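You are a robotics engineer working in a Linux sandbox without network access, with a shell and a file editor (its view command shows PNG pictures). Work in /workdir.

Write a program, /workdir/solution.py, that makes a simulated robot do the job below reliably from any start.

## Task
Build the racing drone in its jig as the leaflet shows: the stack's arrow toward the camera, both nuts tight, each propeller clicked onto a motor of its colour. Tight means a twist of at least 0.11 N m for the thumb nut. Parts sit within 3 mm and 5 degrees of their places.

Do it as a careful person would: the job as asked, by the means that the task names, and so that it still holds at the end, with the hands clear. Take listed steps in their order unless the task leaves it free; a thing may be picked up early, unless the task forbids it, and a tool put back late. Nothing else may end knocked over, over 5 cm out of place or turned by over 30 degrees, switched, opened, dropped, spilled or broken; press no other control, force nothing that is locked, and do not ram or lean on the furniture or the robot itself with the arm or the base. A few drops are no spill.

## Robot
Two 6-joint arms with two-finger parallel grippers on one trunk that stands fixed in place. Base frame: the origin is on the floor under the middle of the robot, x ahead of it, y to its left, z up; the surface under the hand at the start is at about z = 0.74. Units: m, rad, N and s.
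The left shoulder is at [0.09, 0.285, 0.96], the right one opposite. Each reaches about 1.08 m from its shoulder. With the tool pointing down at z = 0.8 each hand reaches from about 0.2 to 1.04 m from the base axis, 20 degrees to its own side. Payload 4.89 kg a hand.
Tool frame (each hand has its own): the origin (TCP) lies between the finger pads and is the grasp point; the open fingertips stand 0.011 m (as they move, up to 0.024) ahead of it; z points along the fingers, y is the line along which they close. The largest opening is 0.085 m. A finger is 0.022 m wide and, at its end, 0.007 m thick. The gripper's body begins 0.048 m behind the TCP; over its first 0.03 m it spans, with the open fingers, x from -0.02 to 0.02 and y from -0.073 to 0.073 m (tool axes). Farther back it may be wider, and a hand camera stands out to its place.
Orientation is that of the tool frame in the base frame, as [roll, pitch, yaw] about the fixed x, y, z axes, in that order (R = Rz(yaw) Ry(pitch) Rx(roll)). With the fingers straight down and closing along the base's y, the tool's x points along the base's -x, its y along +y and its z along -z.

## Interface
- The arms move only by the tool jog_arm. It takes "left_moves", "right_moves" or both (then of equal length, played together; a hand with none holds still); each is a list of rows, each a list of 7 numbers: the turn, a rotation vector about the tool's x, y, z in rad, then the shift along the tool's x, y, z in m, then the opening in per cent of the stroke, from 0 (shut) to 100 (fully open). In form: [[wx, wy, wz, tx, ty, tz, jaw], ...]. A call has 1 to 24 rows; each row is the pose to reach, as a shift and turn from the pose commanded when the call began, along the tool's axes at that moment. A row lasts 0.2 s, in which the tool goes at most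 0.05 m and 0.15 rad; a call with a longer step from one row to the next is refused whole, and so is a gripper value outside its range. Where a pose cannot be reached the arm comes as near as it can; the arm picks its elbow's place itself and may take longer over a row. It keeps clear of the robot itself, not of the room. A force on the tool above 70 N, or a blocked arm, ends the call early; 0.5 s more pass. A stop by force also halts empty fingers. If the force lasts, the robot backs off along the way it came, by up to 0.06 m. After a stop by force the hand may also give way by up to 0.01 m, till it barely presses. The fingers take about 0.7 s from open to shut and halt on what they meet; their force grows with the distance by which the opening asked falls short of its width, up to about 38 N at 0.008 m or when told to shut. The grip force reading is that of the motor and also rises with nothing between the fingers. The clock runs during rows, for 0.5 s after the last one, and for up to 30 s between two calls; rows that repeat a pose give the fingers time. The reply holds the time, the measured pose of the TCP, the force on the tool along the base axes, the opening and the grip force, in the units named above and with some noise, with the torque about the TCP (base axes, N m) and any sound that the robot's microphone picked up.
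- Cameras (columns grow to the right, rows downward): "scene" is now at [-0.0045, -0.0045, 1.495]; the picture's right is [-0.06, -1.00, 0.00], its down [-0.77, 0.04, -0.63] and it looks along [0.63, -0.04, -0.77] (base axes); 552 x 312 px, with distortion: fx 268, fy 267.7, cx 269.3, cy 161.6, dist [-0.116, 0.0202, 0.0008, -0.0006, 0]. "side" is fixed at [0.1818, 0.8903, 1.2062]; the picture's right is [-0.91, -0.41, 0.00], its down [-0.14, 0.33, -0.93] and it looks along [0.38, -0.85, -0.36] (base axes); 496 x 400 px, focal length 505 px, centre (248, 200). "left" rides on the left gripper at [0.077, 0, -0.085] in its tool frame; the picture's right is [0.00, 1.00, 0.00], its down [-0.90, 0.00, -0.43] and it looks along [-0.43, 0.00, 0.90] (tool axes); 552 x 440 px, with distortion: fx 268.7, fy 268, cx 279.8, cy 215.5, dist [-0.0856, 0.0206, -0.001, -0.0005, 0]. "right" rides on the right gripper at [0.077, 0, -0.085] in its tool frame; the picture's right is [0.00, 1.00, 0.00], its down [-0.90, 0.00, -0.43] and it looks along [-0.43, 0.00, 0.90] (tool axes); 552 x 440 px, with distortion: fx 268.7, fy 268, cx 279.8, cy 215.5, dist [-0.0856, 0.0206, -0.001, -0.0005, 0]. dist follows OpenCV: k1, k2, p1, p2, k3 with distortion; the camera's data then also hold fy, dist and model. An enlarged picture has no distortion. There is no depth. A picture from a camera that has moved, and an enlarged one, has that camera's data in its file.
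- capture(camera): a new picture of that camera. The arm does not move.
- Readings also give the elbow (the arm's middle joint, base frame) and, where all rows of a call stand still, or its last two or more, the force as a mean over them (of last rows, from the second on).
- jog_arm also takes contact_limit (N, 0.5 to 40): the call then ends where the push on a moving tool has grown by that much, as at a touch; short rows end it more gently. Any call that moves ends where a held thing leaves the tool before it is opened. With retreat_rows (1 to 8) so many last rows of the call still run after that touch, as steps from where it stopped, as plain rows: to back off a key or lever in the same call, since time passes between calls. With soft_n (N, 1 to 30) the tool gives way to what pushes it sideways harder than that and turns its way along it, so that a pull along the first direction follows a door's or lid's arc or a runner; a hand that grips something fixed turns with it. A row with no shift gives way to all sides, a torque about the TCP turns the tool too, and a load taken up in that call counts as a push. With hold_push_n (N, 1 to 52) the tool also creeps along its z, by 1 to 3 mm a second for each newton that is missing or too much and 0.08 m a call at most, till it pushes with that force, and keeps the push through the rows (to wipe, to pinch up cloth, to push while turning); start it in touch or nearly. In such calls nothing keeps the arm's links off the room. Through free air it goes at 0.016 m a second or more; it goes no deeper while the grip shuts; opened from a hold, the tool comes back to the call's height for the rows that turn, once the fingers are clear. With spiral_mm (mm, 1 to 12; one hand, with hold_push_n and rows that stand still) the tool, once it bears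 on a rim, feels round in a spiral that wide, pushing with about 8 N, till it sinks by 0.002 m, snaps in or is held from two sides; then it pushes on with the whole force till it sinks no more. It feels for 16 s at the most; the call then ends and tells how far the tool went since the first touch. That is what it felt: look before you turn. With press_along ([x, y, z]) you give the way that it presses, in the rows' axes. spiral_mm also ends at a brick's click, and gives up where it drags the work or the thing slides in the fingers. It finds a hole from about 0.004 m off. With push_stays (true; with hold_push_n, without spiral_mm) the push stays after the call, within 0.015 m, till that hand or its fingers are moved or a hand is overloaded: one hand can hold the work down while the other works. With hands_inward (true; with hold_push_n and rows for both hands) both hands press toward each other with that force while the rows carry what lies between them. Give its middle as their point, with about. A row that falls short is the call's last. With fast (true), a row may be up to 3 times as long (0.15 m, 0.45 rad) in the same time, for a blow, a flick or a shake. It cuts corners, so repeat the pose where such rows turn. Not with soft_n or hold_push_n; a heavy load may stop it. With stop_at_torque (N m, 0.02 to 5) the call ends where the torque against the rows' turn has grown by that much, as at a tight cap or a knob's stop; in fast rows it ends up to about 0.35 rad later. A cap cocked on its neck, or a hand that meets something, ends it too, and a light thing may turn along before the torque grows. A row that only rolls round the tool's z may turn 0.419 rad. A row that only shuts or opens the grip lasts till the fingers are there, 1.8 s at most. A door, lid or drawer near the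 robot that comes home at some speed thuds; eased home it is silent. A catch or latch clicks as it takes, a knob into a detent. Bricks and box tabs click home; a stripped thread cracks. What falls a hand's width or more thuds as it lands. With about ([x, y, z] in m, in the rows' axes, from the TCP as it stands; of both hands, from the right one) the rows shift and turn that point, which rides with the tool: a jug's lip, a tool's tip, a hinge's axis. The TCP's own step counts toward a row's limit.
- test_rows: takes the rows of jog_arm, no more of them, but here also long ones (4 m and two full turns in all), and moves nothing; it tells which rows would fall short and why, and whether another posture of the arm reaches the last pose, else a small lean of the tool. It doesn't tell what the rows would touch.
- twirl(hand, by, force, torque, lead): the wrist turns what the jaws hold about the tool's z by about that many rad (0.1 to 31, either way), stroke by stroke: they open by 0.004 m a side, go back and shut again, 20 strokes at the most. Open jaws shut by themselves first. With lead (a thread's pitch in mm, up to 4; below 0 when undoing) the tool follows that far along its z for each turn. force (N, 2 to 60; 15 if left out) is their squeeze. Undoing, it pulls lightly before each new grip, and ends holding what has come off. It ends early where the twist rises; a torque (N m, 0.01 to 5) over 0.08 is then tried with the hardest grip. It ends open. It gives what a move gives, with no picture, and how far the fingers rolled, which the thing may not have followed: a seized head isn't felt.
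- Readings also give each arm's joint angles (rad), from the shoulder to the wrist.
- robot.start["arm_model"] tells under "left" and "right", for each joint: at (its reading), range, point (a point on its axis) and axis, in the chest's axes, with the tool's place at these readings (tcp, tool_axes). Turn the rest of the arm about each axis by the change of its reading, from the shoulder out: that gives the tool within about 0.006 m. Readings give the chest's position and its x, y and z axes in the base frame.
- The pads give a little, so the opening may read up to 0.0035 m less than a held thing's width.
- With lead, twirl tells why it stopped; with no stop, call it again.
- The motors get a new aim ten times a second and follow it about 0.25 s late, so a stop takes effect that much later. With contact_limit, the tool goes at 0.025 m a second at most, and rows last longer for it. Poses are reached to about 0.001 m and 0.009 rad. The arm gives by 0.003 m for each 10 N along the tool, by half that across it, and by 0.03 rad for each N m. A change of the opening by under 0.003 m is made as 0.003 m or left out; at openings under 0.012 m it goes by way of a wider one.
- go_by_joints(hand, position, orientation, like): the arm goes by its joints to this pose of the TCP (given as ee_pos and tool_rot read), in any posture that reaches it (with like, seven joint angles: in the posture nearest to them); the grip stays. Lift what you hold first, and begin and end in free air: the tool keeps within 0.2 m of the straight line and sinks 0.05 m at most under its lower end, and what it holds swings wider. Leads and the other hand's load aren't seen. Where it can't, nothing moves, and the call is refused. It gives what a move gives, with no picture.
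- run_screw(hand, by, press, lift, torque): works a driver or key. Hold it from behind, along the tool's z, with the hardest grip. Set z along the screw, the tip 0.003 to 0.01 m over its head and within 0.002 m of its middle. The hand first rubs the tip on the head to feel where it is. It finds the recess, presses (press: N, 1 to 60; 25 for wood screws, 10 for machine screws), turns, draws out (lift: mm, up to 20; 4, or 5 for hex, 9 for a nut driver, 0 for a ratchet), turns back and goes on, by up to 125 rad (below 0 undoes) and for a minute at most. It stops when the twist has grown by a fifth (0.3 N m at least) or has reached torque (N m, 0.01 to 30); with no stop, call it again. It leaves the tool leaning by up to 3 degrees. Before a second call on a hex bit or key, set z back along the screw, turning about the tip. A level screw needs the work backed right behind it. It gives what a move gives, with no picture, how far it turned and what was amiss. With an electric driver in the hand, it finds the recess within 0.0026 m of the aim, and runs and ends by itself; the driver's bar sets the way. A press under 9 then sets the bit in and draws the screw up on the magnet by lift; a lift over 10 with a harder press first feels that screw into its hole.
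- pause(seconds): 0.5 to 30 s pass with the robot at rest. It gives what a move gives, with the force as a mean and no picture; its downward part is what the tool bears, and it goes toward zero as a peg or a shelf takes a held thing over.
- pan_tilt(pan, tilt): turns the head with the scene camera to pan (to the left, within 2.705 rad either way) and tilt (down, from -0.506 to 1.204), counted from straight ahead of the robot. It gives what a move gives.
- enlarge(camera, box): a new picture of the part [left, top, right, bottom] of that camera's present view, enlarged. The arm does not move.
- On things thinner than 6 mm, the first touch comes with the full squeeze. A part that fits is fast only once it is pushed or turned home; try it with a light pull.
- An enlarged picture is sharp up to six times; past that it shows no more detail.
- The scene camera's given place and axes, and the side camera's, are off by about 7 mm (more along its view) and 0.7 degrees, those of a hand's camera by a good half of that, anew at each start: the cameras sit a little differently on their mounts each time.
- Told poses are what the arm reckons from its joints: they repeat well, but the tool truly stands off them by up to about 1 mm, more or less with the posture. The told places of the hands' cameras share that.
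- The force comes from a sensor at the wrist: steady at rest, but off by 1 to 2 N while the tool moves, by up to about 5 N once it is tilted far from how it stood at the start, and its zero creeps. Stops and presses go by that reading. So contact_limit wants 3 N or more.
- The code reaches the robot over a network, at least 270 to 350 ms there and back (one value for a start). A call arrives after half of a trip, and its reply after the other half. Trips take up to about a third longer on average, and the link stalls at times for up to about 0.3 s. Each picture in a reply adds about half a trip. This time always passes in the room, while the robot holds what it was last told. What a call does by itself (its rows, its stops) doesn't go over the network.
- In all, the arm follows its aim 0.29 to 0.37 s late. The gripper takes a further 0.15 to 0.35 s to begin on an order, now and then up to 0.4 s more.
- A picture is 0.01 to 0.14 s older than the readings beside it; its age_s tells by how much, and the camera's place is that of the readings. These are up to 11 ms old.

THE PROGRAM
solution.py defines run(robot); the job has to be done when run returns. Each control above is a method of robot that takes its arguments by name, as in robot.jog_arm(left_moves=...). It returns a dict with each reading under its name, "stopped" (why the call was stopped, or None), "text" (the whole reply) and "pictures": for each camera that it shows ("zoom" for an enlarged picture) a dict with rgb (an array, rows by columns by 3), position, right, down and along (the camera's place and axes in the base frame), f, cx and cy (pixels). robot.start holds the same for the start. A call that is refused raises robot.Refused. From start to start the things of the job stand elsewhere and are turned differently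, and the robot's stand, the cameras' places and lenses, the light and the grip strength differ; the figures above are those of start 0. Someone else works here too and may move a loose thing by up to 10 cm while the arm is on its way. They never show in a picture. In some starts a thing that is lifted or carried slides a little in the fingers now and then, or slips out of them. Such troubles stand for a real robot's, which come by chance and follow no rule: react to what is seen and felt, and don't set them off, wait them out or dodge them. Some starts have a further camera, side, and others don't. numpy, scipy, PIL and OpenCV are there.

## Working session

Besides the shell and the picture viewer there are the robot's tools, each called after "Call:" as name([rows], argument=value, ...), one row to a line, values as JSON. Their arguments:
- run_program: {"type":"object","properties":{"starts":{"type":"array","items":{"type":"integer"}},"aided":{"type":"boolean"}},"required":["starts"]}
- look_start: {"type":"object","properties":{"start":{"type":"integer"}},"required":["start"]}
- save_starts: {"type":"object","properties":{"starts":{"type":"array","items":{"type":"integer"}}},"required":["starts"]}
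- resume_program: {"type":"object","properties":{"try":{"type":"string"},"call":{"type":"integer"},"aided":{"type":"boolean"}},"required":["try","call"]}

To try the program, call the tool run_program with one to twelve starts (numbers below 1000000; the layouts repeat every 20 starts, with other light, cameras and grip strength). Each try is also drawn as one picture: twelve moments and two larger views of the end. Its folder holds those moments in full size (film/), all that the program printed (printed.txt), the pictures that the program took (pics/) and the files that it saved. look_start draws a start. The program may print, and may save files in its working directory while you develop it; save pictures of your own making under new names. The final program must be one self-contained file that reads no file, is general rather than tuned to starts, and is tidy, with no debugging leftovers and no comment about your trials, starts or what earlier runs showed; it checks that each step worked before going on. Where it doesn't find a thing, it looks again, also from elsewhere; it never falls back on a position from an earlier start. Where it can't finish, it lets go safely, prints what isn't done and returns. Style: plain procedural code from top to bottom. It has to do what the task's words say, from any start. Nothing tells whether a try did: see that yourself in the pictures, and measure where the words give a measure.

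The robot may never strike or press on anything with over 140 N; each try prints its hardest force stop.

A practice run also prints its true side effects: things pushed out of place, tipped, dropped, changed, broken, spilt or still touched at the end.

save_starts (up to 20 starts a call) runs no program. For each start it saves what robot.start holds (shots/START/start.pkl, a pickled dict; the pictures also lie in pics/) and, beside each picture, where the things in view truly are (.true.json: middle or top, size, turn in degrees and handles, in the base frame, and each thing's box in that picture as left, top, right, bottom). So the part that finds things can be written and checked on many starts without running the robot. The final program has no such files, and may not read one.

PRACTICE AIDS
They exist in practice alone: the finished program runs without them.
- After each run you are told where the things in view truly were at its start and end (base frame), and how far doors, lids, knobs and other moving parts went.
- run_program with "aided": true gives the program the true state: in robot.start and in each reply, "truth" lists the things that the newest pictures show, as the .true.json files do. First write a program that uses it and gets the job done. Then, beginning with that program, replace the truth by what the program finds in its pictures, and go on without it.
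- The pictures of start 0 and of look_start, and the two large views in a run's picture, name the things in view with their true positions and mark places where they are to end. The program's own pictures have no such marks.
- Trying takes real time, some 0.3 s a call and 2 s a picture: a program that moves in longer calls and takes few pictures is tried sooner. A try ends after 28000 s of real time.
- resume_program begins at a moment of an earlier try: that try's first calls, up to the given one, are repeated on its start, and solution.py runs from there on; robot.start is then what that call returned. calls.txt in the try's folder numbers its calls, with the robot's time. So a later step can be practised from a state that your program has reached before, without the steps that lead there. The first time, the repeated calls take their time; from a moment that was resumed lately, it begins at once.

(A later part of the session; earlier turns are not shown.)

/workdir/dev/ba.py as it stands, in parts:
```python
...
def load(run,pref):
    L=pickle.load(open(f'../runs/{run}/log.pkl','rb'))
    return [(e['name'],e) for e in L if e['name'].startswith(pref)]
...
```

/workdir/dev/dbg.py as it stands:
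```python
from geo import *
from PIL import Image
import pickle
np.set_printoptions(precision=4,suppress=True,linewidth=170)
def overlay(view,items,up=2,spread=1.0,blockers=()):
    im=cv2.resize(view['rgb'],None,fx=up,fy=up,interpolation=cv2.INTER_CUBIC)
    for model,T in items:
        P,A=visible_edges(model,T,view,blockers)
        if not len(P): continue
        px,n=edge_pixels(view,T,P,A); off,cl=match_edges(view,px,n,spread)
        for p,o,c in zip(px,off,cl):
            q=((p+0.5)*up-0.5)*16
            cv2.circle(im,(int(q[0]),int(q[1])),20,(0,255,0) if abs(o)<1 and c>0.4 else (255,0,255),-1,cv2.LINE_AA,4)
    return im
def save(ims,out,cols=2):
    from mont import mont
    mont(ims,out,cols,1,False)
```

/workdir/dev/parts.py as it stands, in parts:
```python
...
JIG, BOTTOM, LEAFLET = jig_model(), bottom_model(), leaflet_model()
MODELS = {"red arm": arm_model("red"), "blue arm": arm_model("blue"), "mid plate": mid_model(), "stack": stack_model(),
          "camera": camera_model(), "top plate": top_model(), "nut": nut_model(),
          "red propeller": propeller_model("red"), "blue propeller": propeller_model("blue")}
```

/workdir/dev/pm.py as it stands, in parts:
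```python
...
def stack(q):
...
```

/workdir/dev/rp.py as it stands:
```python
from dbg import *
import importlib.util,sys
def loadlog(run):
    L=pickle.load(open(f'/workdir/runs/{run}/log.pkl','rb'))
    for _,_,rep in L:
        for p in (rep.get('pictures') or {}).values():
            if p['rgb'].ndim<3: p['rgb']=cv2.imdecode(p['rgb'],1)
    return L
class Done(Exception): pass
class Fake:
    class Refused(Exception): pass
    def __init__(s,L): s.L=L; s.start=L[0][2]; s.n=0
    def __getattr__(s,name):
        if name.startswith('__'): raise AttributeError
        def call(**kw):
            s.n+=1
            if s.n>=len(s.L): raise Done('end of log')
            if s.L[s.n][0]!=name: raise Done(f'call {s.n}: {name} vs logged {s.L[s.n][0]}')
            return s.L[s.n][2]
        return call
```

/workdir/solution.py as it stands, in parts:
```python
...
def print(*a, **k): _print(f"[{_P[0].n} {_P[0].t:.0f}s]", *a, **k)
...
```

View /tmp/m2.png

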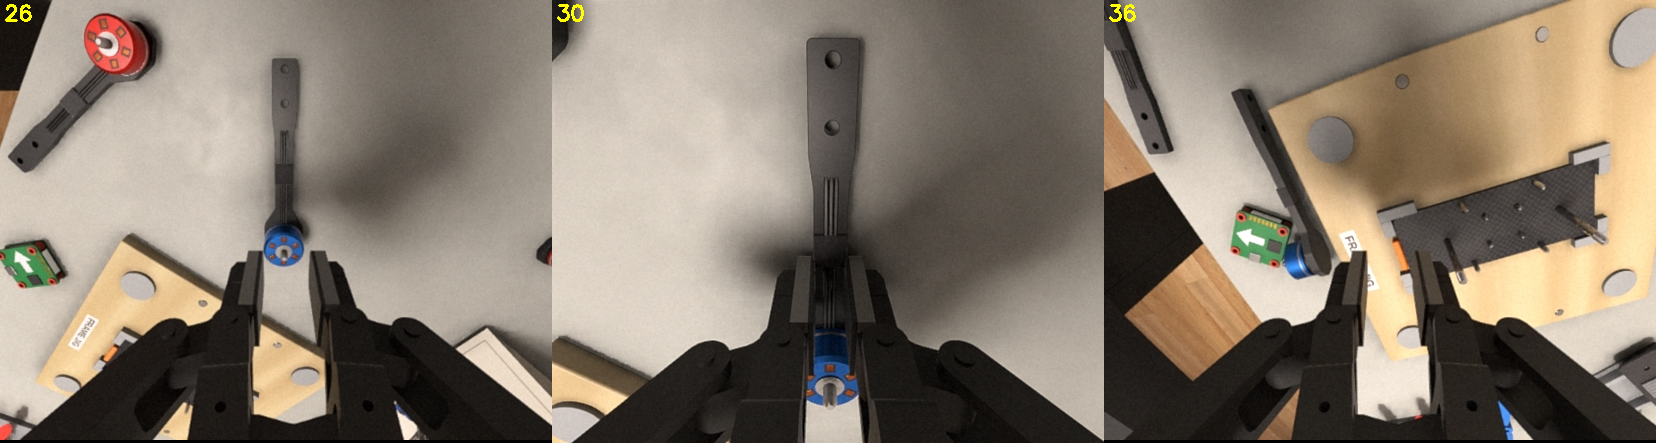

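View /tmp/m1.png

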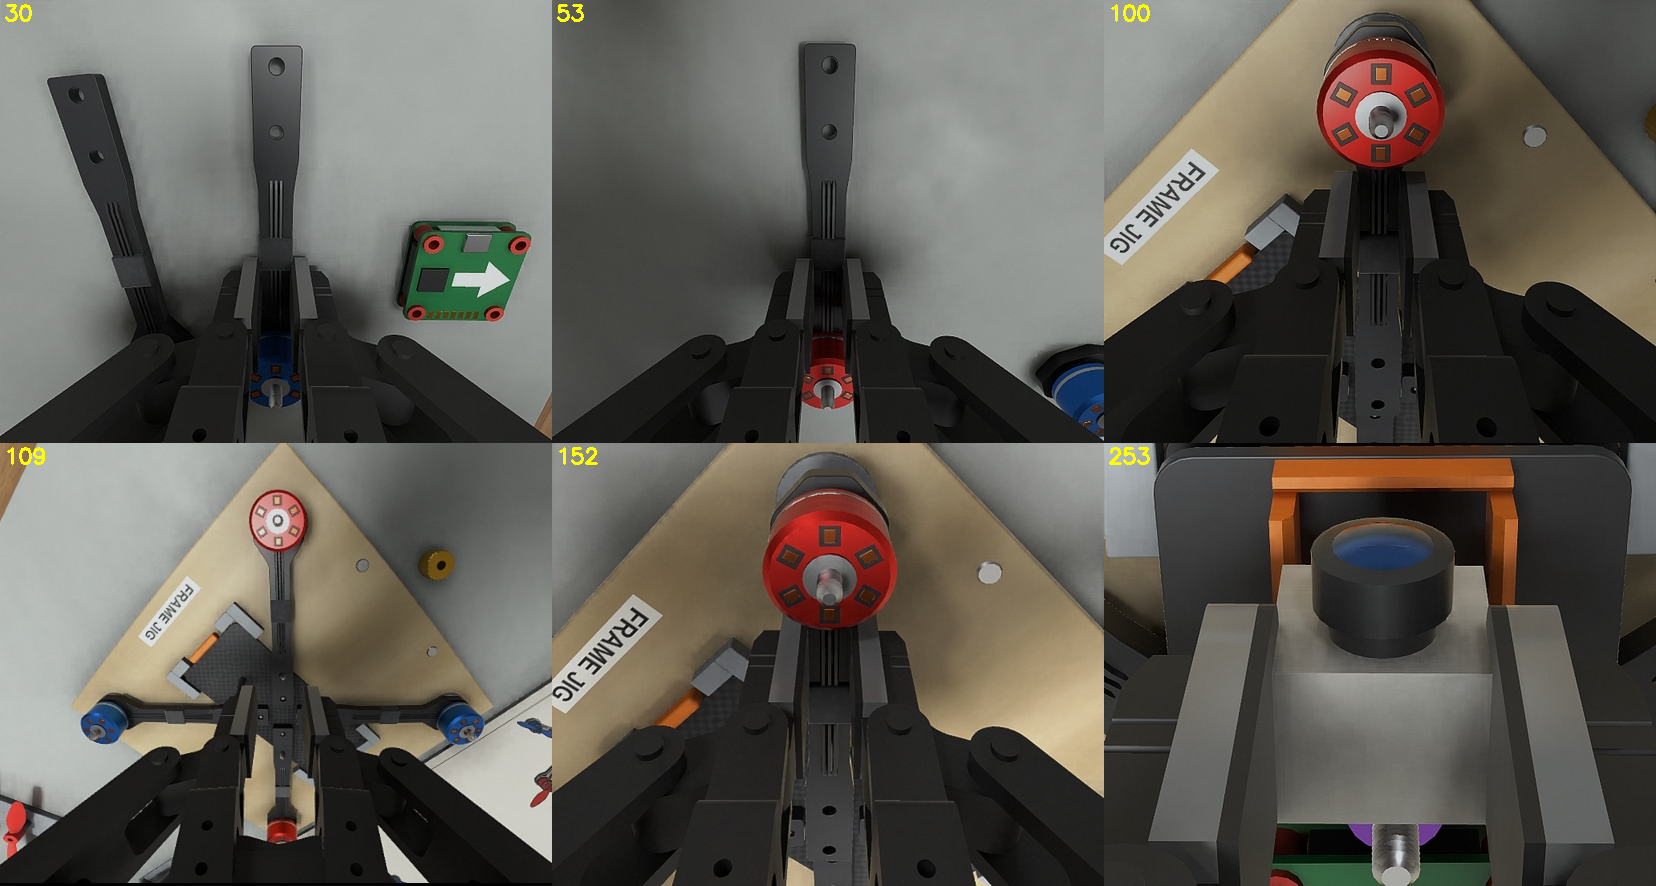

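```bash
cd /workdir/dev; cat > dump.py <<'E'
# replay a run with its own solution.py and keep every measure() call
from rp import *
import inspect,io,contextlib
def dump(run):
    src=open(f'/workdir/runs/{run}/solution.py').read().split('# ---- development wrapper')[0]
    G={}; exec(compile(src,'sol','exec'),G); robot=Fake(loadlog(run)); out=[]; m0=G['measure']
    names={id(m):k for k,m in G['MODELS'].items()}; names[id(G['BOTTOM'])]='bottom'
    def measure(model,starts,view,*a,**k):
        r=m0(model,starts,view,*a,**k); f=inspect.stack()[1]
        hand=f.frame.f_locals.get('hand')
        out.append(dict(n=robot.n,fn=f.function,kind=names.get(id(model)),starts=starts,view={k:v for k,v in view.items() if k not in('hsv','ground','image')},a=a,k=k,T=r[0],share=r[1],opening=hand and hand['opening']))
        return r
    G['measure']=measure
    try:
        with contextlib.redirect_stdout(io.StringIO()): G['run'](robot)
    except Done as e: print(e)
    pickle.dump(out,open(f'/tmp/{run}.fits','wb')); print(run,len(out),robot.n)
def fits(run):
    F=pickle.load(open(f'/tmp/{run}.fits','rb'))
    for f in F: f['view']['image']=cv2.GaussianBlur(f['view']['rgb'].astype(np.float32),(0,0),0.6)
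    return F
if __name__=='__main__':
    for r in sys.argv[1:]: dump(r)
E
python3 dump.py 008_start0 & python3 dump.py 008_start5 008_start6; wait
cat > show.py <<'E'
from dump import *
from parts import *
MODELS['bottom']=BOTTOM
ims=[]
for a in sys.argv[2:]:
    run,ns=a.split(':'); F=fits(run)
    for n in ns.split(','):
        fs=[f for f in F if f['n']==int(n)]
        im=overlay(fs[0]['view'],[(MODELS[f['kind']],f['T']) for f in fs],1); cv2.putText(im,n,(4,20),0,0.7,(255,255,0),2); ims.append(im)
save(ims,'/tmp/m1.png',int(sys.argv[1]))
E
python3 show.py 3 008_start0:86,88,279,221 008_start5:286,331
```

```text
008_start0 131 321
008_start5 121 364
008_start6 28 67
```

View /tmp/m1.png

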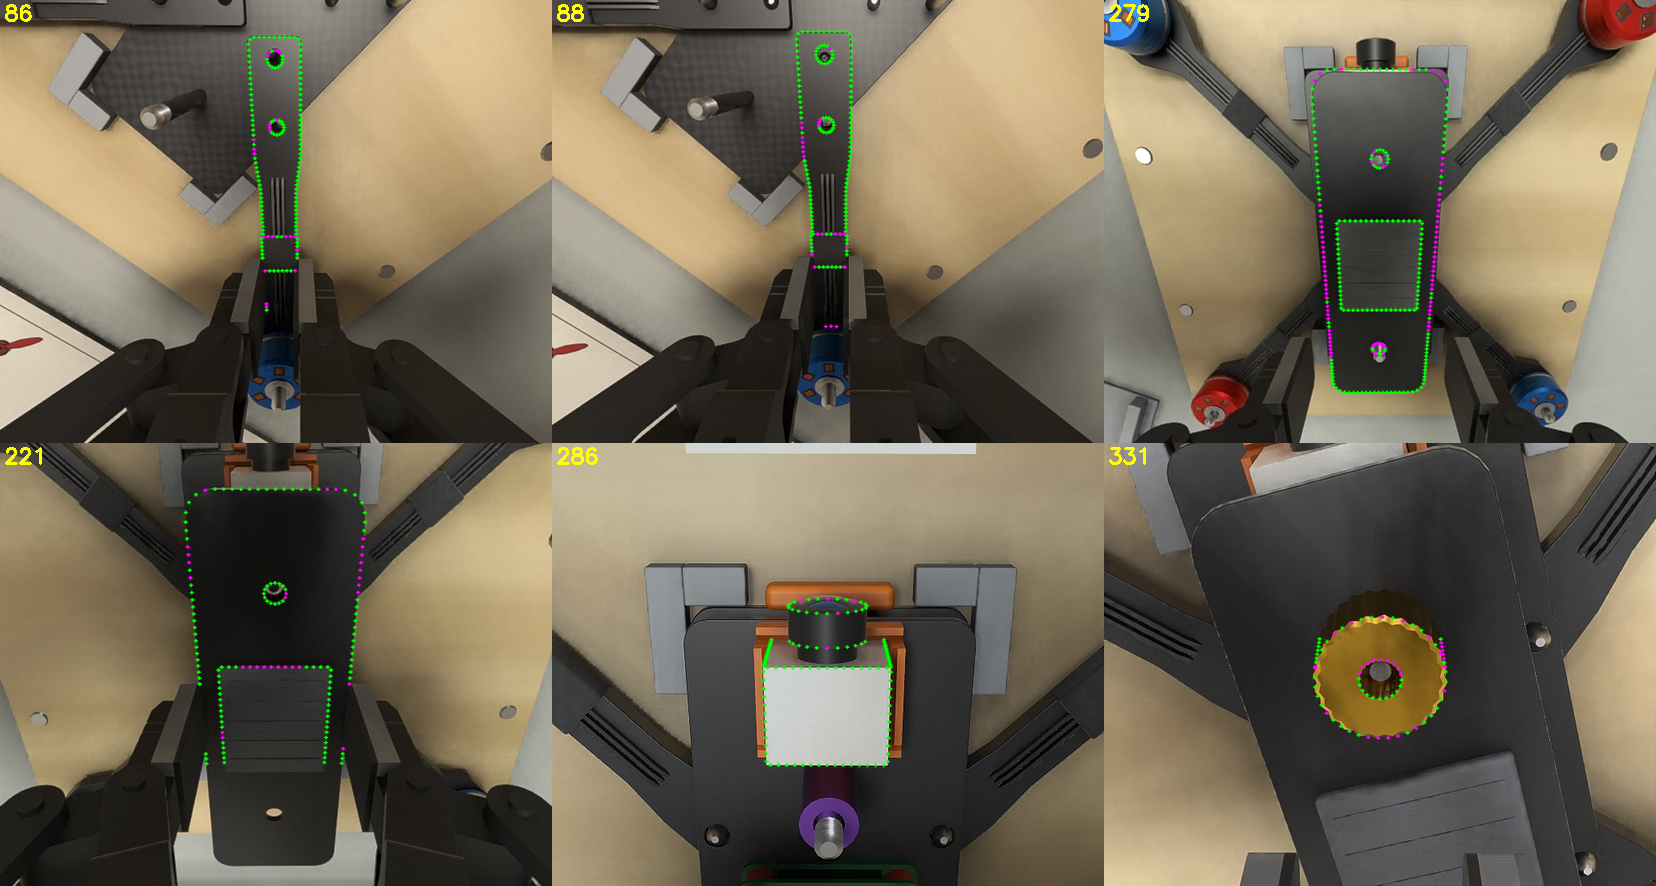

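```bash
cd /workdir/dev && wc -l *.py && cat geo.py parts.py
```

```text
   44 ba.py
   14 build.py
    8 data.py
   17 dbg.py
   23 dump.py
   21 e1.py
   40 e2.py
   36 e3.py
   12 e4.py
  301 geo.py
  439 job.py
   52 lib0.py
   18 m1.py
   17 m2.py
   27 m3.py
   24 m4.py
    9 m5.py
    8 m6.py
   35 m7.py
   16 mont.py
  191 motion.py
  165 parts.py
    6 pics.py
   92 pm.py
   20 rp.py
  126 setup.py
   10 show.py
   12 t1.py
   15 t2.py
   17 t3.py
   22 t4.py
   37 t5.py
   90 vision.py
   33 wrap.py
 1997 total
import cv2
import numpy as np
from scipy.spatial.transform import Rotation

MM = 0.001


# ---------------------------------------------------------------- poses (4 x 4 matrices)

def shift(x=0.0, y=0.0, z=0.0):
    T = np.eye(4)
    T[:3, 3] = x, y, z
    return T


def twist(v):
    """Pose from a rotation vector v[:3] and a shift v[3:]."""
    T = shift(*v[3:])
    T[:3, :3] = cv2.Rodrigues(np.array(v[:3], float))[0]
    return T


def untwist(T):
    return np.r_[Rotation.from_matrix(T[:3, :3]).as_rotvec(), T[:3, 3]]


def turn(x=0.0, y=0.0, z=0.0):
    return twist([x, y, z, 0, 0, 0])


def flat(x, y, z, yaw):
    return shift(x, y, z) @ turn(z=yaw)


def inv(T):
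    return np.linalg.inv(T)


def apply(T, points):
    return np.asarray(points, float) @ T[:3, :3].T + T[:3, 3]


def wrap(angle):
    return (angle + np.pi) % (2 * np.pi) - np.pi


def yaw_of(T):
    return np.arctan2(T[1, 0] - T[0, 1], T[0, 0] + T[1, 1])


def tilt_of(T):
    return np.arccos(np.clip(T[2, 2], -1, 1))


# ---------------------------------------------------------------- wire models (drawn in mm)

def new_model():
    return {"edges": [], "rods": [], "solids": [], "spots": []}


def ring(x, y, r, n=24):
    a = (np.arange(n) + 0.5) * 2 * np.pi / n
    return np.c_[x + r * np.cos(a), y + r * np.sin(a)]


def rectangle(x0, x1, y0, y1, r=0.0):
    corners = [(x1 - r, y1 - r), (x0 + r, y1 - r), (x0 + r, y0 + r), (x1 - r, y0 + r)]
    if r == 0:
        return np.array(corners, float)
    return np.array([(x + r * np.cos(a), y + r * np.sin(a)) for k, (x, y) in enumerate(corners)
                     for a in (k + np.linspace(0, 1, 5)) * np.pi / 2])


def add_line(model, a, b, face1, face2, step):
    """Sample points of a straight edge; it shows where one of its two faces does."""
    a, b = np.array(a, float), np.array(b, float)
    length = np.linalg.norm(b - a)
    n = max(1, round(length / step))
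    for s in (np.arange(n) + 0.5) / n:
        model["edges"].append(np.r_[(a + s * (b - a)) * MM, (b - a) / length, face1, face2])


def sides_of(outline):
    for a, b in zip(outline, np.roll(outline, -1, axis=0)):
        out = np.array([b[1] - a[1], a[0] - b[0], 0.0])
        yield a, b, out / np.linalg.norm(out)


def add_mark(model, outline, z, step=1.5):
    """An outline on a top face: a print or the rim of a hole."""
    for a, b, _ in sides_of(outline):
        add_line(model, [*a, z], [*b, z], (0, 0, 1), (0, 0, 1), step)


def add_solid(model, outline, z0, z1):
    """A convex prism that hides what lies behind it."""
    planes = [[*out, out[:2] @ a * MM] for a, _, out in sides_of(outline)]
    model["solids"].append(np.array(planes + [[0, 0, 1, z1 * MM], [0, 0, -1, -z0 * MM]]))


def add_prism(model, outline, z0, z1, step=1.5, foot=True, solid=True):
    for a, b, out in sides_of(outline):
        add_line(model, [*a, z1], [*b, z1], (0, 0, 1), out, step)
        if foot:
            add_line(model, [*a, z0], [*b, z0], (0, 0, -1), out, step)
    if solid:
        add_solid(model, outline, z0, z1)


def add_rod(model, x, y, r, z0, z1, step=1.5):
    """The two flanks of an upright cylinder."""
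    n = max(1, round((z1 - z0) / step))
    for s in (np.arange(n) + 0.5) / n:
        model["rods"].append(np.array([x, y, z0 + s * (z1 - z0), r]) * MM)


def add_cylinder(model, x, y, r, z0, z1, n=32, foot=True):
    add_prism(model, ring(x, y, r, n), z0, z1, 9, foot, False)
    add_rod(model, x, y, r, z0, z1)
    add_solid(model, ring(x, y, r, 10), z0, z1)


def add_pin(model, x, y, r, z0, z1, tip, cone):
    add_rod(model, x, y, r, z0, z1 - cone)
    add_mark(model, ring(x, y, tip, 10), z1, 9)
    add_solid(model, ring(x, y, r, 8), z0, z1 - cone)


def add_spots(model, colour, points, z):
    """A group of points that all show one colour."""
    model["spots"].append((colour, np.array([(x, y, z) for x, y in points]) * MM))


def finish(model):
    return {**model, "edges": np.reshape(model["edges"], (-1, 12)), "rods": np.reshape(model["rods"], (-1, 4))}


# ---------------------------------------------------------------- pictures

def project(view, points):
    c = apply(inv(view["T"]), points)
    x, y = c[..., 0] / np.maximum(c[..., 2], 1e-3), c[..., 1] / np.maximum(c[..., 2], 1e-3)
    k1, k2, p1, p2 = view["dist"][:4]
    r2 = np.minimum(x * x + y * y, 4.0)
    k = 1 + k1 * r2 + k2 * r2 * r2
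    u = x * k + 2 * p1 * x * y + p2 * (r2 + 2 * x * x)
    v = y * k + 2 * p2 * x * y + p1 * (r2 + 2 * y * y)
    return np.stack([view["K"][0, 0] * u + view["K"][0, 2], view["K"][1, 1] * v + view["K"][1, 2]], -1)


def on_plane(view, pixels, z):
    """Where the rays through these pixels meet the level z."""
    xy = cv2.undistortPoints(np.array(pixels, float).reshape(-1, 1, 2), view["K"], view["dist"]).reshape(-1, 2)
    rays = np.c_[xy, np.ones(len(xy))] @ view["T"][:3, :3].T
    eye = view["T"][:3, 3]
    return eye + rays * ((z - eye[2]) / np.minimum(rays[:, 2], -1e-3))[:, None]


def hidden(eye, points, solids, margin):
    """Which points lie behind one of the convex solids, each grown by margin."""
    gone = np.zeros(len(points), bool)
    for planes in solids:
        room = planes[:, 3] + margin - planes[:, :3] @ eye
        rate = (points - eye) @ planes[:, :3].T
        t = room / np.where(np.abs(rate) < 1e-12, 1e-12, rate)
        enter = np.where(rate < -1e-12, t, 0).max(1)
        leave = np.where(rate < -1e-12, 1, t).min(1)
        gone |= np.maximum(enter, 0) < np.minimum(leave, 1)
    return gone


def visible_edges(model, T, view, blockers=()):
    """Points and directions, in the model's frame, of its edges that this view can see."""
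    eye = apply(inv(T), view["T"][:3, 3])
    edges, rods = model["edges"], model["rods"]
    sight = eye - edges[:, :3]
    sight /= np.linalg.norm(sight, axis=1, keepdims=True)
    edges = edges[np.maximum((sight * edges[:, 6:9]).sum(1), (sight * edges[:, 9:]).sum(1)) > 0.12]
    points, along = [edges[:, :3]], [edges[:, 3:6]]
    sight = eye - rods[:, :3]
    reach = np.linalg.norm(sight[:, :2], axis=1)
    aslant = reach > np.maximum(0.15 * np.abs(sight[:, 2]), 1.5 * rods[:, 3])
    for side in (-1, 1):
        a = np.arctan2(sight[aslant, 1], sight[aslant, 0]) + side * np.arccos(rods[aslant, 3] / reach[aslant])
        points.append(rods[aslant, :3] + rods[aslant, 3:] * np.c_[np.cos(a), np.sin(a), 0 * a])
        along.append(np.tile([0.0, 0.0, 1.0], (len(a), 1)))
    points, along = np.vstack(points), np.vstack(along)
    world = apply(T, points)
    pixels = project(view, world)
    keep = ((pixels > 4) & (pixels < np.array(view["rgb"].shape[1::-1]) - 5)).all(1)
    keep &= ~hidden(eye, points, model["solids"], -0.2 * MM)
    for solids, place in list(blockers) + view["blockers"]:
        back = inv(place)
        keep &= ~hidden(apply(back, view["T"][:3, 3]), apply(back, world), solids, 0.3 * MM)
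    return points[keep], along[keep]


def edge_pixels(view, T, points, along):
    """The edges in the picture: their pixels and unit normals."""
    pixels = project(view, apply(T, points))
    d = project(view, apply(T, points + along * 0.1 * MM)) - pixels
    return pixels, np.c_[-d[:, 1], d[:, 0]] / (np.linalg.norm(d, axis=1, keepdims=True) + 1e-9)


def edge_steps(view, pixels, normals, reach):
    """Colour steps across each edge within reach pixels: their offsets and strengths (0 where none)."""
    s = np.arange(-reach - 1.5, reach + 1.6, 0.5)
    profile = 0
    for aside in (-1.0, 0.0, 1.0):
        at = pixels[:, None] + normals[:, None] * s[None, :, None] + aside * normals[:, None, ::-1] * (1, -1)
        profile = profile + cv2.remap(view["image"], at.astype(np.float32), None, cv2.INTER_LINEAR,
                                      borderMode=cv2.BORDER_REPLICATE) / 3
    step = np.sqrt(((profile[:, 4:] - profile[:, :-4]) ** 2).mean(2))
    before, here, after = step[:, :-2], step[:, 1:-1], step[:, 2:]
    peak = (here >= before) & (here > after)
    offset = s[3:-3] + 0.25 * (before - after) / np.minimum(before - 2 * here + after, -1e-6) * peak
    return offset, np.where(peak, here, 0)


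def match_edges(view, pixels, normals, spread):
    """For each edge point the likeliest colour step: its offset and a weight from 0 to 1."""
    offset, strength = edge_steps(view, pixels, normals, np.ceil(2.5 * spread))
    clear = strength ** 2 / (strength ** 2 + view["grain"] ** 2) * (strength > 0.5 * view["grain"])
    liking = clear * (strength / (strength.max(1, keepdims=True) + 1e-6)) ** 0.7 * np.exp(-0.5 * (offset / spread) ** 2)
    best = np.arange(len(pixels)), liking.argmax(1)
    return offset[best], clear[best]


def make_view(picture, fix=np.eye(4), blockers=()):
    told = shift(*picture["position"])
    told[:3, :3] = Rotation.from_matrix(np.c_[picture["right"], picture["down"], picture["along"]]).as_matrix()
    K = np.array([[picture["f"], 0, picture["cx"] - 0.5], [0, picture.get("fy", picture["f"]), picture["cy"] - 0.5], [0, 0, 1]])
    image = cv2.GaussianBlur(picture["rgb"].astype(np.float32), (0, 0), 0.6)
    grain = 4 + 3 * np.median(np.abs(image[:, 2:] - image[:, :-2]))
    return {"rgb": picture["rgb"], "image": image, "grain": grain, "told": told, "T": told @ fix, "K": K,
            "dist": np.array(picture.get("dist", np.zeros(5)), float), "blockers": list(blockers)}


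def slope_maps(view, blur):
    """Gradient direction (as a doubled angle) and saturating strength of the picture at this blur."""
    image = cv2.GaussianBlur(view["image"], (0, 0), blur)
    gx, gy = cv2.Sobel(image, -1, 1, 0) / 4, cv2.Sobel(image, -1, 0, 1) / 4
    c, s, power = (gx * gx - gy * gy).mean(2), (2 * gx * gy).mean(2), (gx * gx + gy * gy).mean(2)
    size = np.sqrt(power) + 1e-6
    gain = size / (size + 2.5 * view["grain"] / (1 + blur)) / (power + 1e-6)
    return c * gain, s * gain


def search(model, starts, view, reach, step, blockers=(), keep=1):
    """Slide each start pose over a level grid; returns the best (score, pose) pairs."""
    centre = starts[0][:3, 3]
    scale = view["K"][0, 0] / np.linalg.norm(centre - view["T"][:3, 3])
    cos2, sin2 = slope_maps(view, max(0.5, 0.45 * step * scale))
    axis = np.arange(-round(reach / step), round(reach / step) + 1) * step
    grid = np.array([(x, y, 0) for x in axis for y in axis])
    found = []
    for T in starts:
        points, along = visible_edges(model, T, view, blockers)
        if len(points) < 12:
            continue
        stride = max(1, len(points) // 200)
        points, along = points[::stride], along[::stride]
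        _, n = edge_pixels(view, T, points, along)
        at = project(view, apply(T, points)[None] + grid[:, None]).astype(np.float32)
        agree = (cv2.remap(cos2, at, None, cv2.INTER_LINEAR) * (n[:, 0] ** 2 - n[:, 1] ** 2)
                 + cv2.remap(sin2, at, None, cv2.INTER_LINEAR) * 2 * n[:, 0] * n[:, 1])
        score = np.maximum(agree, -0.1).sum(1) / (len(points) + 10)
        found.append((score.max(), shift(*grid[score.argmax()]) @ T))
    return sorted(found, key=lambda item: -item[0])[:keep]


def refine(model, T, views, slack, spreads=(3, 2, 1.4, 1, 1), blockers=(), prior=None):
    """Fit the model's pose to the edges in the views.

    slack is how far the pose may plausibly differ from the prior (rad and m, in the model's axes).
    Returns the pose, the share of its visible edges that were found, and their number.
    """
    prior = T if prior is None else prior
    stiff = np.diag(1 / np.array(slack, float) ** 2)
    nudges = [twist(v) for v in np.eye(6) * 1e-5]
    share, count = 0.0, 0
    for spread in spreads:
        seen = [(view, *visible_edges(model, T, view, blockers)) for view in views]
        seen = [item for item in seen if len(item[1])]
        count = sum(len(item[1]) for item in seen)
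        if count < 12:
            return T, 0.0, count
        for _ in range(3):
            H, g, hits = stiff.copy(), -stiff @ untwist(inv(prior) @ T), 0.0
            for view, points, along in seen:
                pixels, normals = edge_pixels(view, T, points, along)
                unit = max(1, 0.25 * MM * view["K"][0, 0] / np.linalg.norm(apply(T, points[0]) - view["T"][:3, 3]))
                offset, clear = match_edges(view, pixels, normals, spread * unit)
                J = np.stack([((project(view, apply(T @ d, points)) - pixels) * normals).sum(1) for d in nudges], 1) / 1e-5
                weight = clear / (1 + (offset / (0.7 * spread * unit)) ** 2) ** 2 / (spread * unit) ** 2
                H += J.T @ (J * weight[:, None])
                g += J.T @ (weight * offset)
                hits += ((np.abs(offset) < unit) & (clear > 0.4)).sum()
            T = T @ twist(np.linalg.solve(H, g))
            share = hits / count
    return T, share, count
from geo import *
# ---------------------------------------------------------------- the things (z = 0 is the underside)

CORNERS = [(1, 1), (-1, 1), (-1, -1), (1, -1)]
DIAGONAL = np.sqrt(0.5)


def jig_model():
    """Here z = 0 is the board's top, and the drone's nose points along -x."""
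    m = new_model()
    add_prism(m, rectangle(-119.1, 119.1, -119.1, 119.1), -12, 0, 6, foot=False)
    add_mark(m, rectangle(-111.6, -100.4, -28, 28), 0.1, 3)
    for sx, sy in CORNERS:
        add_cylinder(m, sx * 90.5, sy * 90.5, 14, 0, 3)
        add_mark(m, ring(sx * 40, sy * 108, 4.1, 12), 0.2, 9)
        bracket = np.array([(52, 36.9), (52, 29.45), (69.4, 29.45), (69.4, 17.15), (76.9, 17.15), (76.9, 36.9)])
        add_prism(m, (bracket * (sx, sy) - (3, 0))[::sx * sy], 0, 5.8, 2, solid=False)
        for xs, ys in (((52, 76.9), (29.45, 36.9)), ((69.4, 76.9), (17.15, 36.9))):
            add_solid(m, rectangle(*sorted(np.multiply(xs, sx) - 3), *sorted(np.multiply(ys, sy))), 0, 5.8)
    add_spots(m, "wood", [(x, y) for x in (-100, -50, 0, 50, 100) for y in (-105, -55, 55, 105) if abs(x * y) < 9000], 0)
    add_spots(m, "not wood", [(x, y) for x in (-50, -25, 0, 25, 45) for y in (-15, 15)], 3)
    add_spots(m, "not wood", [p for s in (-135, 135) for t in (-90, -30, 30, 90) for p in ((s, t), (t, s))], 0)
    return finish(m)


def bottom_model():
    m = new_model()
    add_prism(m, rectangle(-72, 66, -29, 29, 5), 0, 2.9, 2)
    add_solid(m, rectangle(-77, -72, -13, 13), 0, 6)
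    for x in (-40, 40):
        add_pin(m, x, 0, 2.4, 5, 49, 1.6, 1.5)
    for sx, sy in CORNERS:
        for radius, height in ((16, 8.7), (35, 15)):
            add_pin(m, sx * DIAGONAL * radius, sy * DIAGONAL * radius, 2, 2.9, height, 0.86, 2)
    return finish(m)


def arm_model(colour):
    """x runs from the drone's middle out to the motor."""
    m = new_model()
    half = [(10.5, 6.4), (11.5, 7.4), (43.9, 7.4), (55.8, 5.9), (105.8, 5.9), (118.8, 13.9), (133, 13.9), (142.5, 6)]
    add_prism(m, np.array([(x, -y) for x, y in half] + half[::-1]), 0, 6, solid=False)
    add_solid(m, rectangle(10.5, 120, -5.9, 5.9), 0, 6)
    add_solid(m, rectangle(10.5, 48, -7.4, 7.4), 0, 6)
    add_solid(m, ring(128, 0, 14, 8), 0, 9)
    add_prism(m, rectangle(72, 86, -6.3, 6.3), 0, 7.5, foot=False)
    for x in (16, 35):
        add_mark(m, ring(x, 0, 2.3, 16), 6, 9)
    add_cylinder(m, 128, 0, 14, 9, 22.55, 40)
    add_cylinder(m, 128, 0, 5.6, 22.55, 25.1, 20, foot=False)
    add_pin(m, 128, 0, 2.5, 25.1, 33.1, 1.4, 2)
    add_spots(m, colour, ring(128, 0, 11, 8), 21)
    add_spots(m, "dark", [(x, 0) for x in range(16, 100, 11)], 6)
    add_spots(m, "not dark", [(x, y) for x in (20, 45, 70) for y in (-16, 16)] + [(0, 0)], 6)
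    return finish(m)


def mid_model():
    m = new_model()
    add_prism(m, rectangle(-72, 66, -29, 29, 5), 0, 2.8, 2)
    for x in (-40, 40):
        add_cylinder(m, x, 0, 5.5, 2.8, 28.9, 24)
        add_mark(m, ring(x, 0, 2.9, 16), 28.9, 9)
    for sx, sy in CORNERS:
        add_mark(m, ring(sx * DIAGONAL * 35, sy * DIAGONAL * 35, 3, 12), 2.8, 9)
        add_pin(m, sx * 15.25, sy * 15.25, 1.5, 2.8, 18.9, 0.64, 2)
    for ys in ((-14.03, -12.57), (12.57, 14.03)):
        add_prism(m, rectangle(-68.9, -47.45, *ys), 2.8, 13.9)
    add_prism(m, rectangle(-47.4, -46, -14, 14), 2.8, 13.9, foot=False)
    add_prism(m, rectangle(-69.8, -68.45, -14, 14), 2.8, 9.2, foot=False)
    add_spots(m, "purple", [*ring(-40, 0, 4, 4), *ring(40, 0, 4, 4)], 27)
    add_spots(m, "orange", [(x, y) for x in (-66, -58, -50) for y in (-13, 13)] + [(-69, 0)], 11)
    add_spots(m, "dark", [(x, y) for x in (-35, 0, 30, 58) for y in (-22, 22)], 3)
    return finish(m)


def stack_model():
    """The arrow points along -x."""
    m = new_model()
    board = rectangle(-19.5, 19.5, -19.5, 19.5, 2.9)
    add_prism(m, board, 8.5, 10.1)
    add_prism(m, board, 0.2, 1.6, foot=False)
    add_solid(m, rectangle(-16, 16, -16, 16), 0, 9)
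    for sx, sy in CORNERS:
        add_cylinder(m, sx * 15.25, sy * 15.25, 3.45, 10.1, 11.6, 16, foot=False)
        add_mark(m, ring(sx * 15.25, sy * 15.25, 1.9, 12), 11.6, 9)
    half = [(-6.95, 8.12), (-6.95, 3.04), (4.05, 3.04)]
    add_mark(m, np.array([(-17.12, 0)] + [(x, -y) for x, y in half] + half[::-1]), 10.1)
    add_prism(m, rectangle(7.2, 17, -5, 5), 10.1, 11.25, foot=False)
    add_spots(m, "green", [(x, y) for x in (-15, 0, 7, 15) for y in (-9, 9)], 10)
    add_spots(m, "white", [(-12, 0), (-9, -2), (-9, 2), (-4, 0), (1, 0)], 10)
    return finish(m)


def camera_model():
    """The lens points along -x."""
    m = new_model()
    add_prism(m, rectangle(-9, 9, -11, 11), 0, 22, foot=False)
    add_solid(m, rectangle(-18, -9, -5, 5), 9, 19)
    for sx, sy in CORNERS:
        add_line(m, [sx * 9, sy * 11, 0], [sx * 9, sy * 11, 22], (sx, 0, 0), (0, sy, 0), 1.5)
    for x, facing in ((-12.1, 1), (-18, -1)):
        for a, b, out in sides_of(ring(0, 14, 7, 24)):
            add_line(m, [x, *a], [x, *b], (facing, 0, 0), (0, out[0], out[1]), 9)
    add_spots(m, "white", [(x, y) for x in (-6, 0, 6) for y in (-8, 0, 8)], 22)
    add_spots(m, "dark", [(-15.5, y) for y in (-4, 0, 4)], 18)
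    add_spots(m, "not white", [(x, y) for x in (-13, 14) for y in (-8, 8)] + [(0, -16), (0, 16)], 22)
    return finish(m)


def top_model():
    m = new_model()
    add_prism(m, rectangle(-66, 66, -21.9, 21.9, 6.6), 0, 2.4, 2)
    add_prism(m, rectangle(-18.9, 18.9, -15.9, 15.9), 2.4, 4.4, 2, foot=False)
    for x in (-40, 40):
        add_mark(m, ring(x, 0, 3, 16), 2.4, 9)
    add_spots(m, "dark", [(x, y) for x in (-60, -45, -28, 28, 45, 60) for y in (-16, 16)], 2)
    add_spots(m, "not dark", [(x, y) for x in (-58, -20, 20, 58) for y in (-29, 29)] + [(-74, 0), (74, 0)], 2)
    return finish(m)


def nut_model():
    m = new_model()
    add_cylinder(m, 0, 0, 8.8, 0, 12, 40, foot=False)
    add_mark(m, ring(0, 0, 2.9, 20), 12, 9)
    add_spots(m, "gold", ring(0, 0, 6, 8), 10)
    add_spots(m, "not gold", ring(0, 0, 17, 8), 6)
    return finish(m)


def propeller_model(colour):
    """The blades lie along x; red and blue ones are twisted opposite ways."""
    m = new_model()
    add_cylinder(m, 0, 0, 7.3, 0, 10, 40, foot=False)
    add_mark(m, ring(0, 0, 2.8, 20), 10, 9)
    stations = [(9, 2.9, 0.7), (14, 3.9, 1.6), (20, 5.1, 1.9), (28, 6.7, 2.2), (36, 7.1, 2.4), (44, 6.6, 1.9),
                (52, 5.3, 1.4), (58, 4, 1), (62, 2, 0.5)]
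    pitch = 1 if colour == "red" else -1
    for side, rim in CORNERS:
        points = [(side * r, side * rim * pitch * chord, 5.3 + rim * rise) for r, chord, rise in stations]
            add_line(m, a, b, (0, 0, 1), (0, 0, 1), 4)
    add_solid(m, np.array([(-63, 0), (-40, -4), (40, -4), (63, 0), (40, 4), (-40, 4)]), 4.5, 6)
    add_spots(m, colour, [(side * r, 0) for side in (-1, 1) for r in (6, 18, 30, 42, 54)], 5)
    add_spots(m, "not " + colour, [(x, y) for x in (-35, 0, 35) for y in (-15, 15)] + [(-71, 0), (71, 0)], 5)
    return finish(m)


def leaflet_model():
    """A board that leans back along x from the middle of its foot."""
    m = new_model()
    up, face = np.array([0.454, 0, 0.891]), np.array([-0.891, 0, 0.454])
    for height in (0, 95, 182, 297):
        add_line(m, height * up - (0, 210, 0), height * up + (0, 210, 0), face, face, 8 if height in (0, 297) else 30)
    for y in (-210, 210):
        add_line(m, (0, y, 0), 297 * up + (0, y, 0), face, face, 6)
    add_solid(m, rectangle(0, 193, -210, 210), 0, 266)
    m["solids"][0] = np.vstack([m["solids"][0], [*face, 0]])
    return finish(m)


JIG, BOTTOM, LEAFLET = jig_model(), bottom_model(), leaflet_model()
MODELS = {"red arm": arm_model("red"), "blue arm": arm_model("blue"), "mid plate": mid_model(), "stack": stack_model(),
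          "camera": camera_model(), "top plate": top_model(), "nut": nut_model(),
          "red propeller": propeller_model("red"), "blue propeller": propeller_model("blue")}
```

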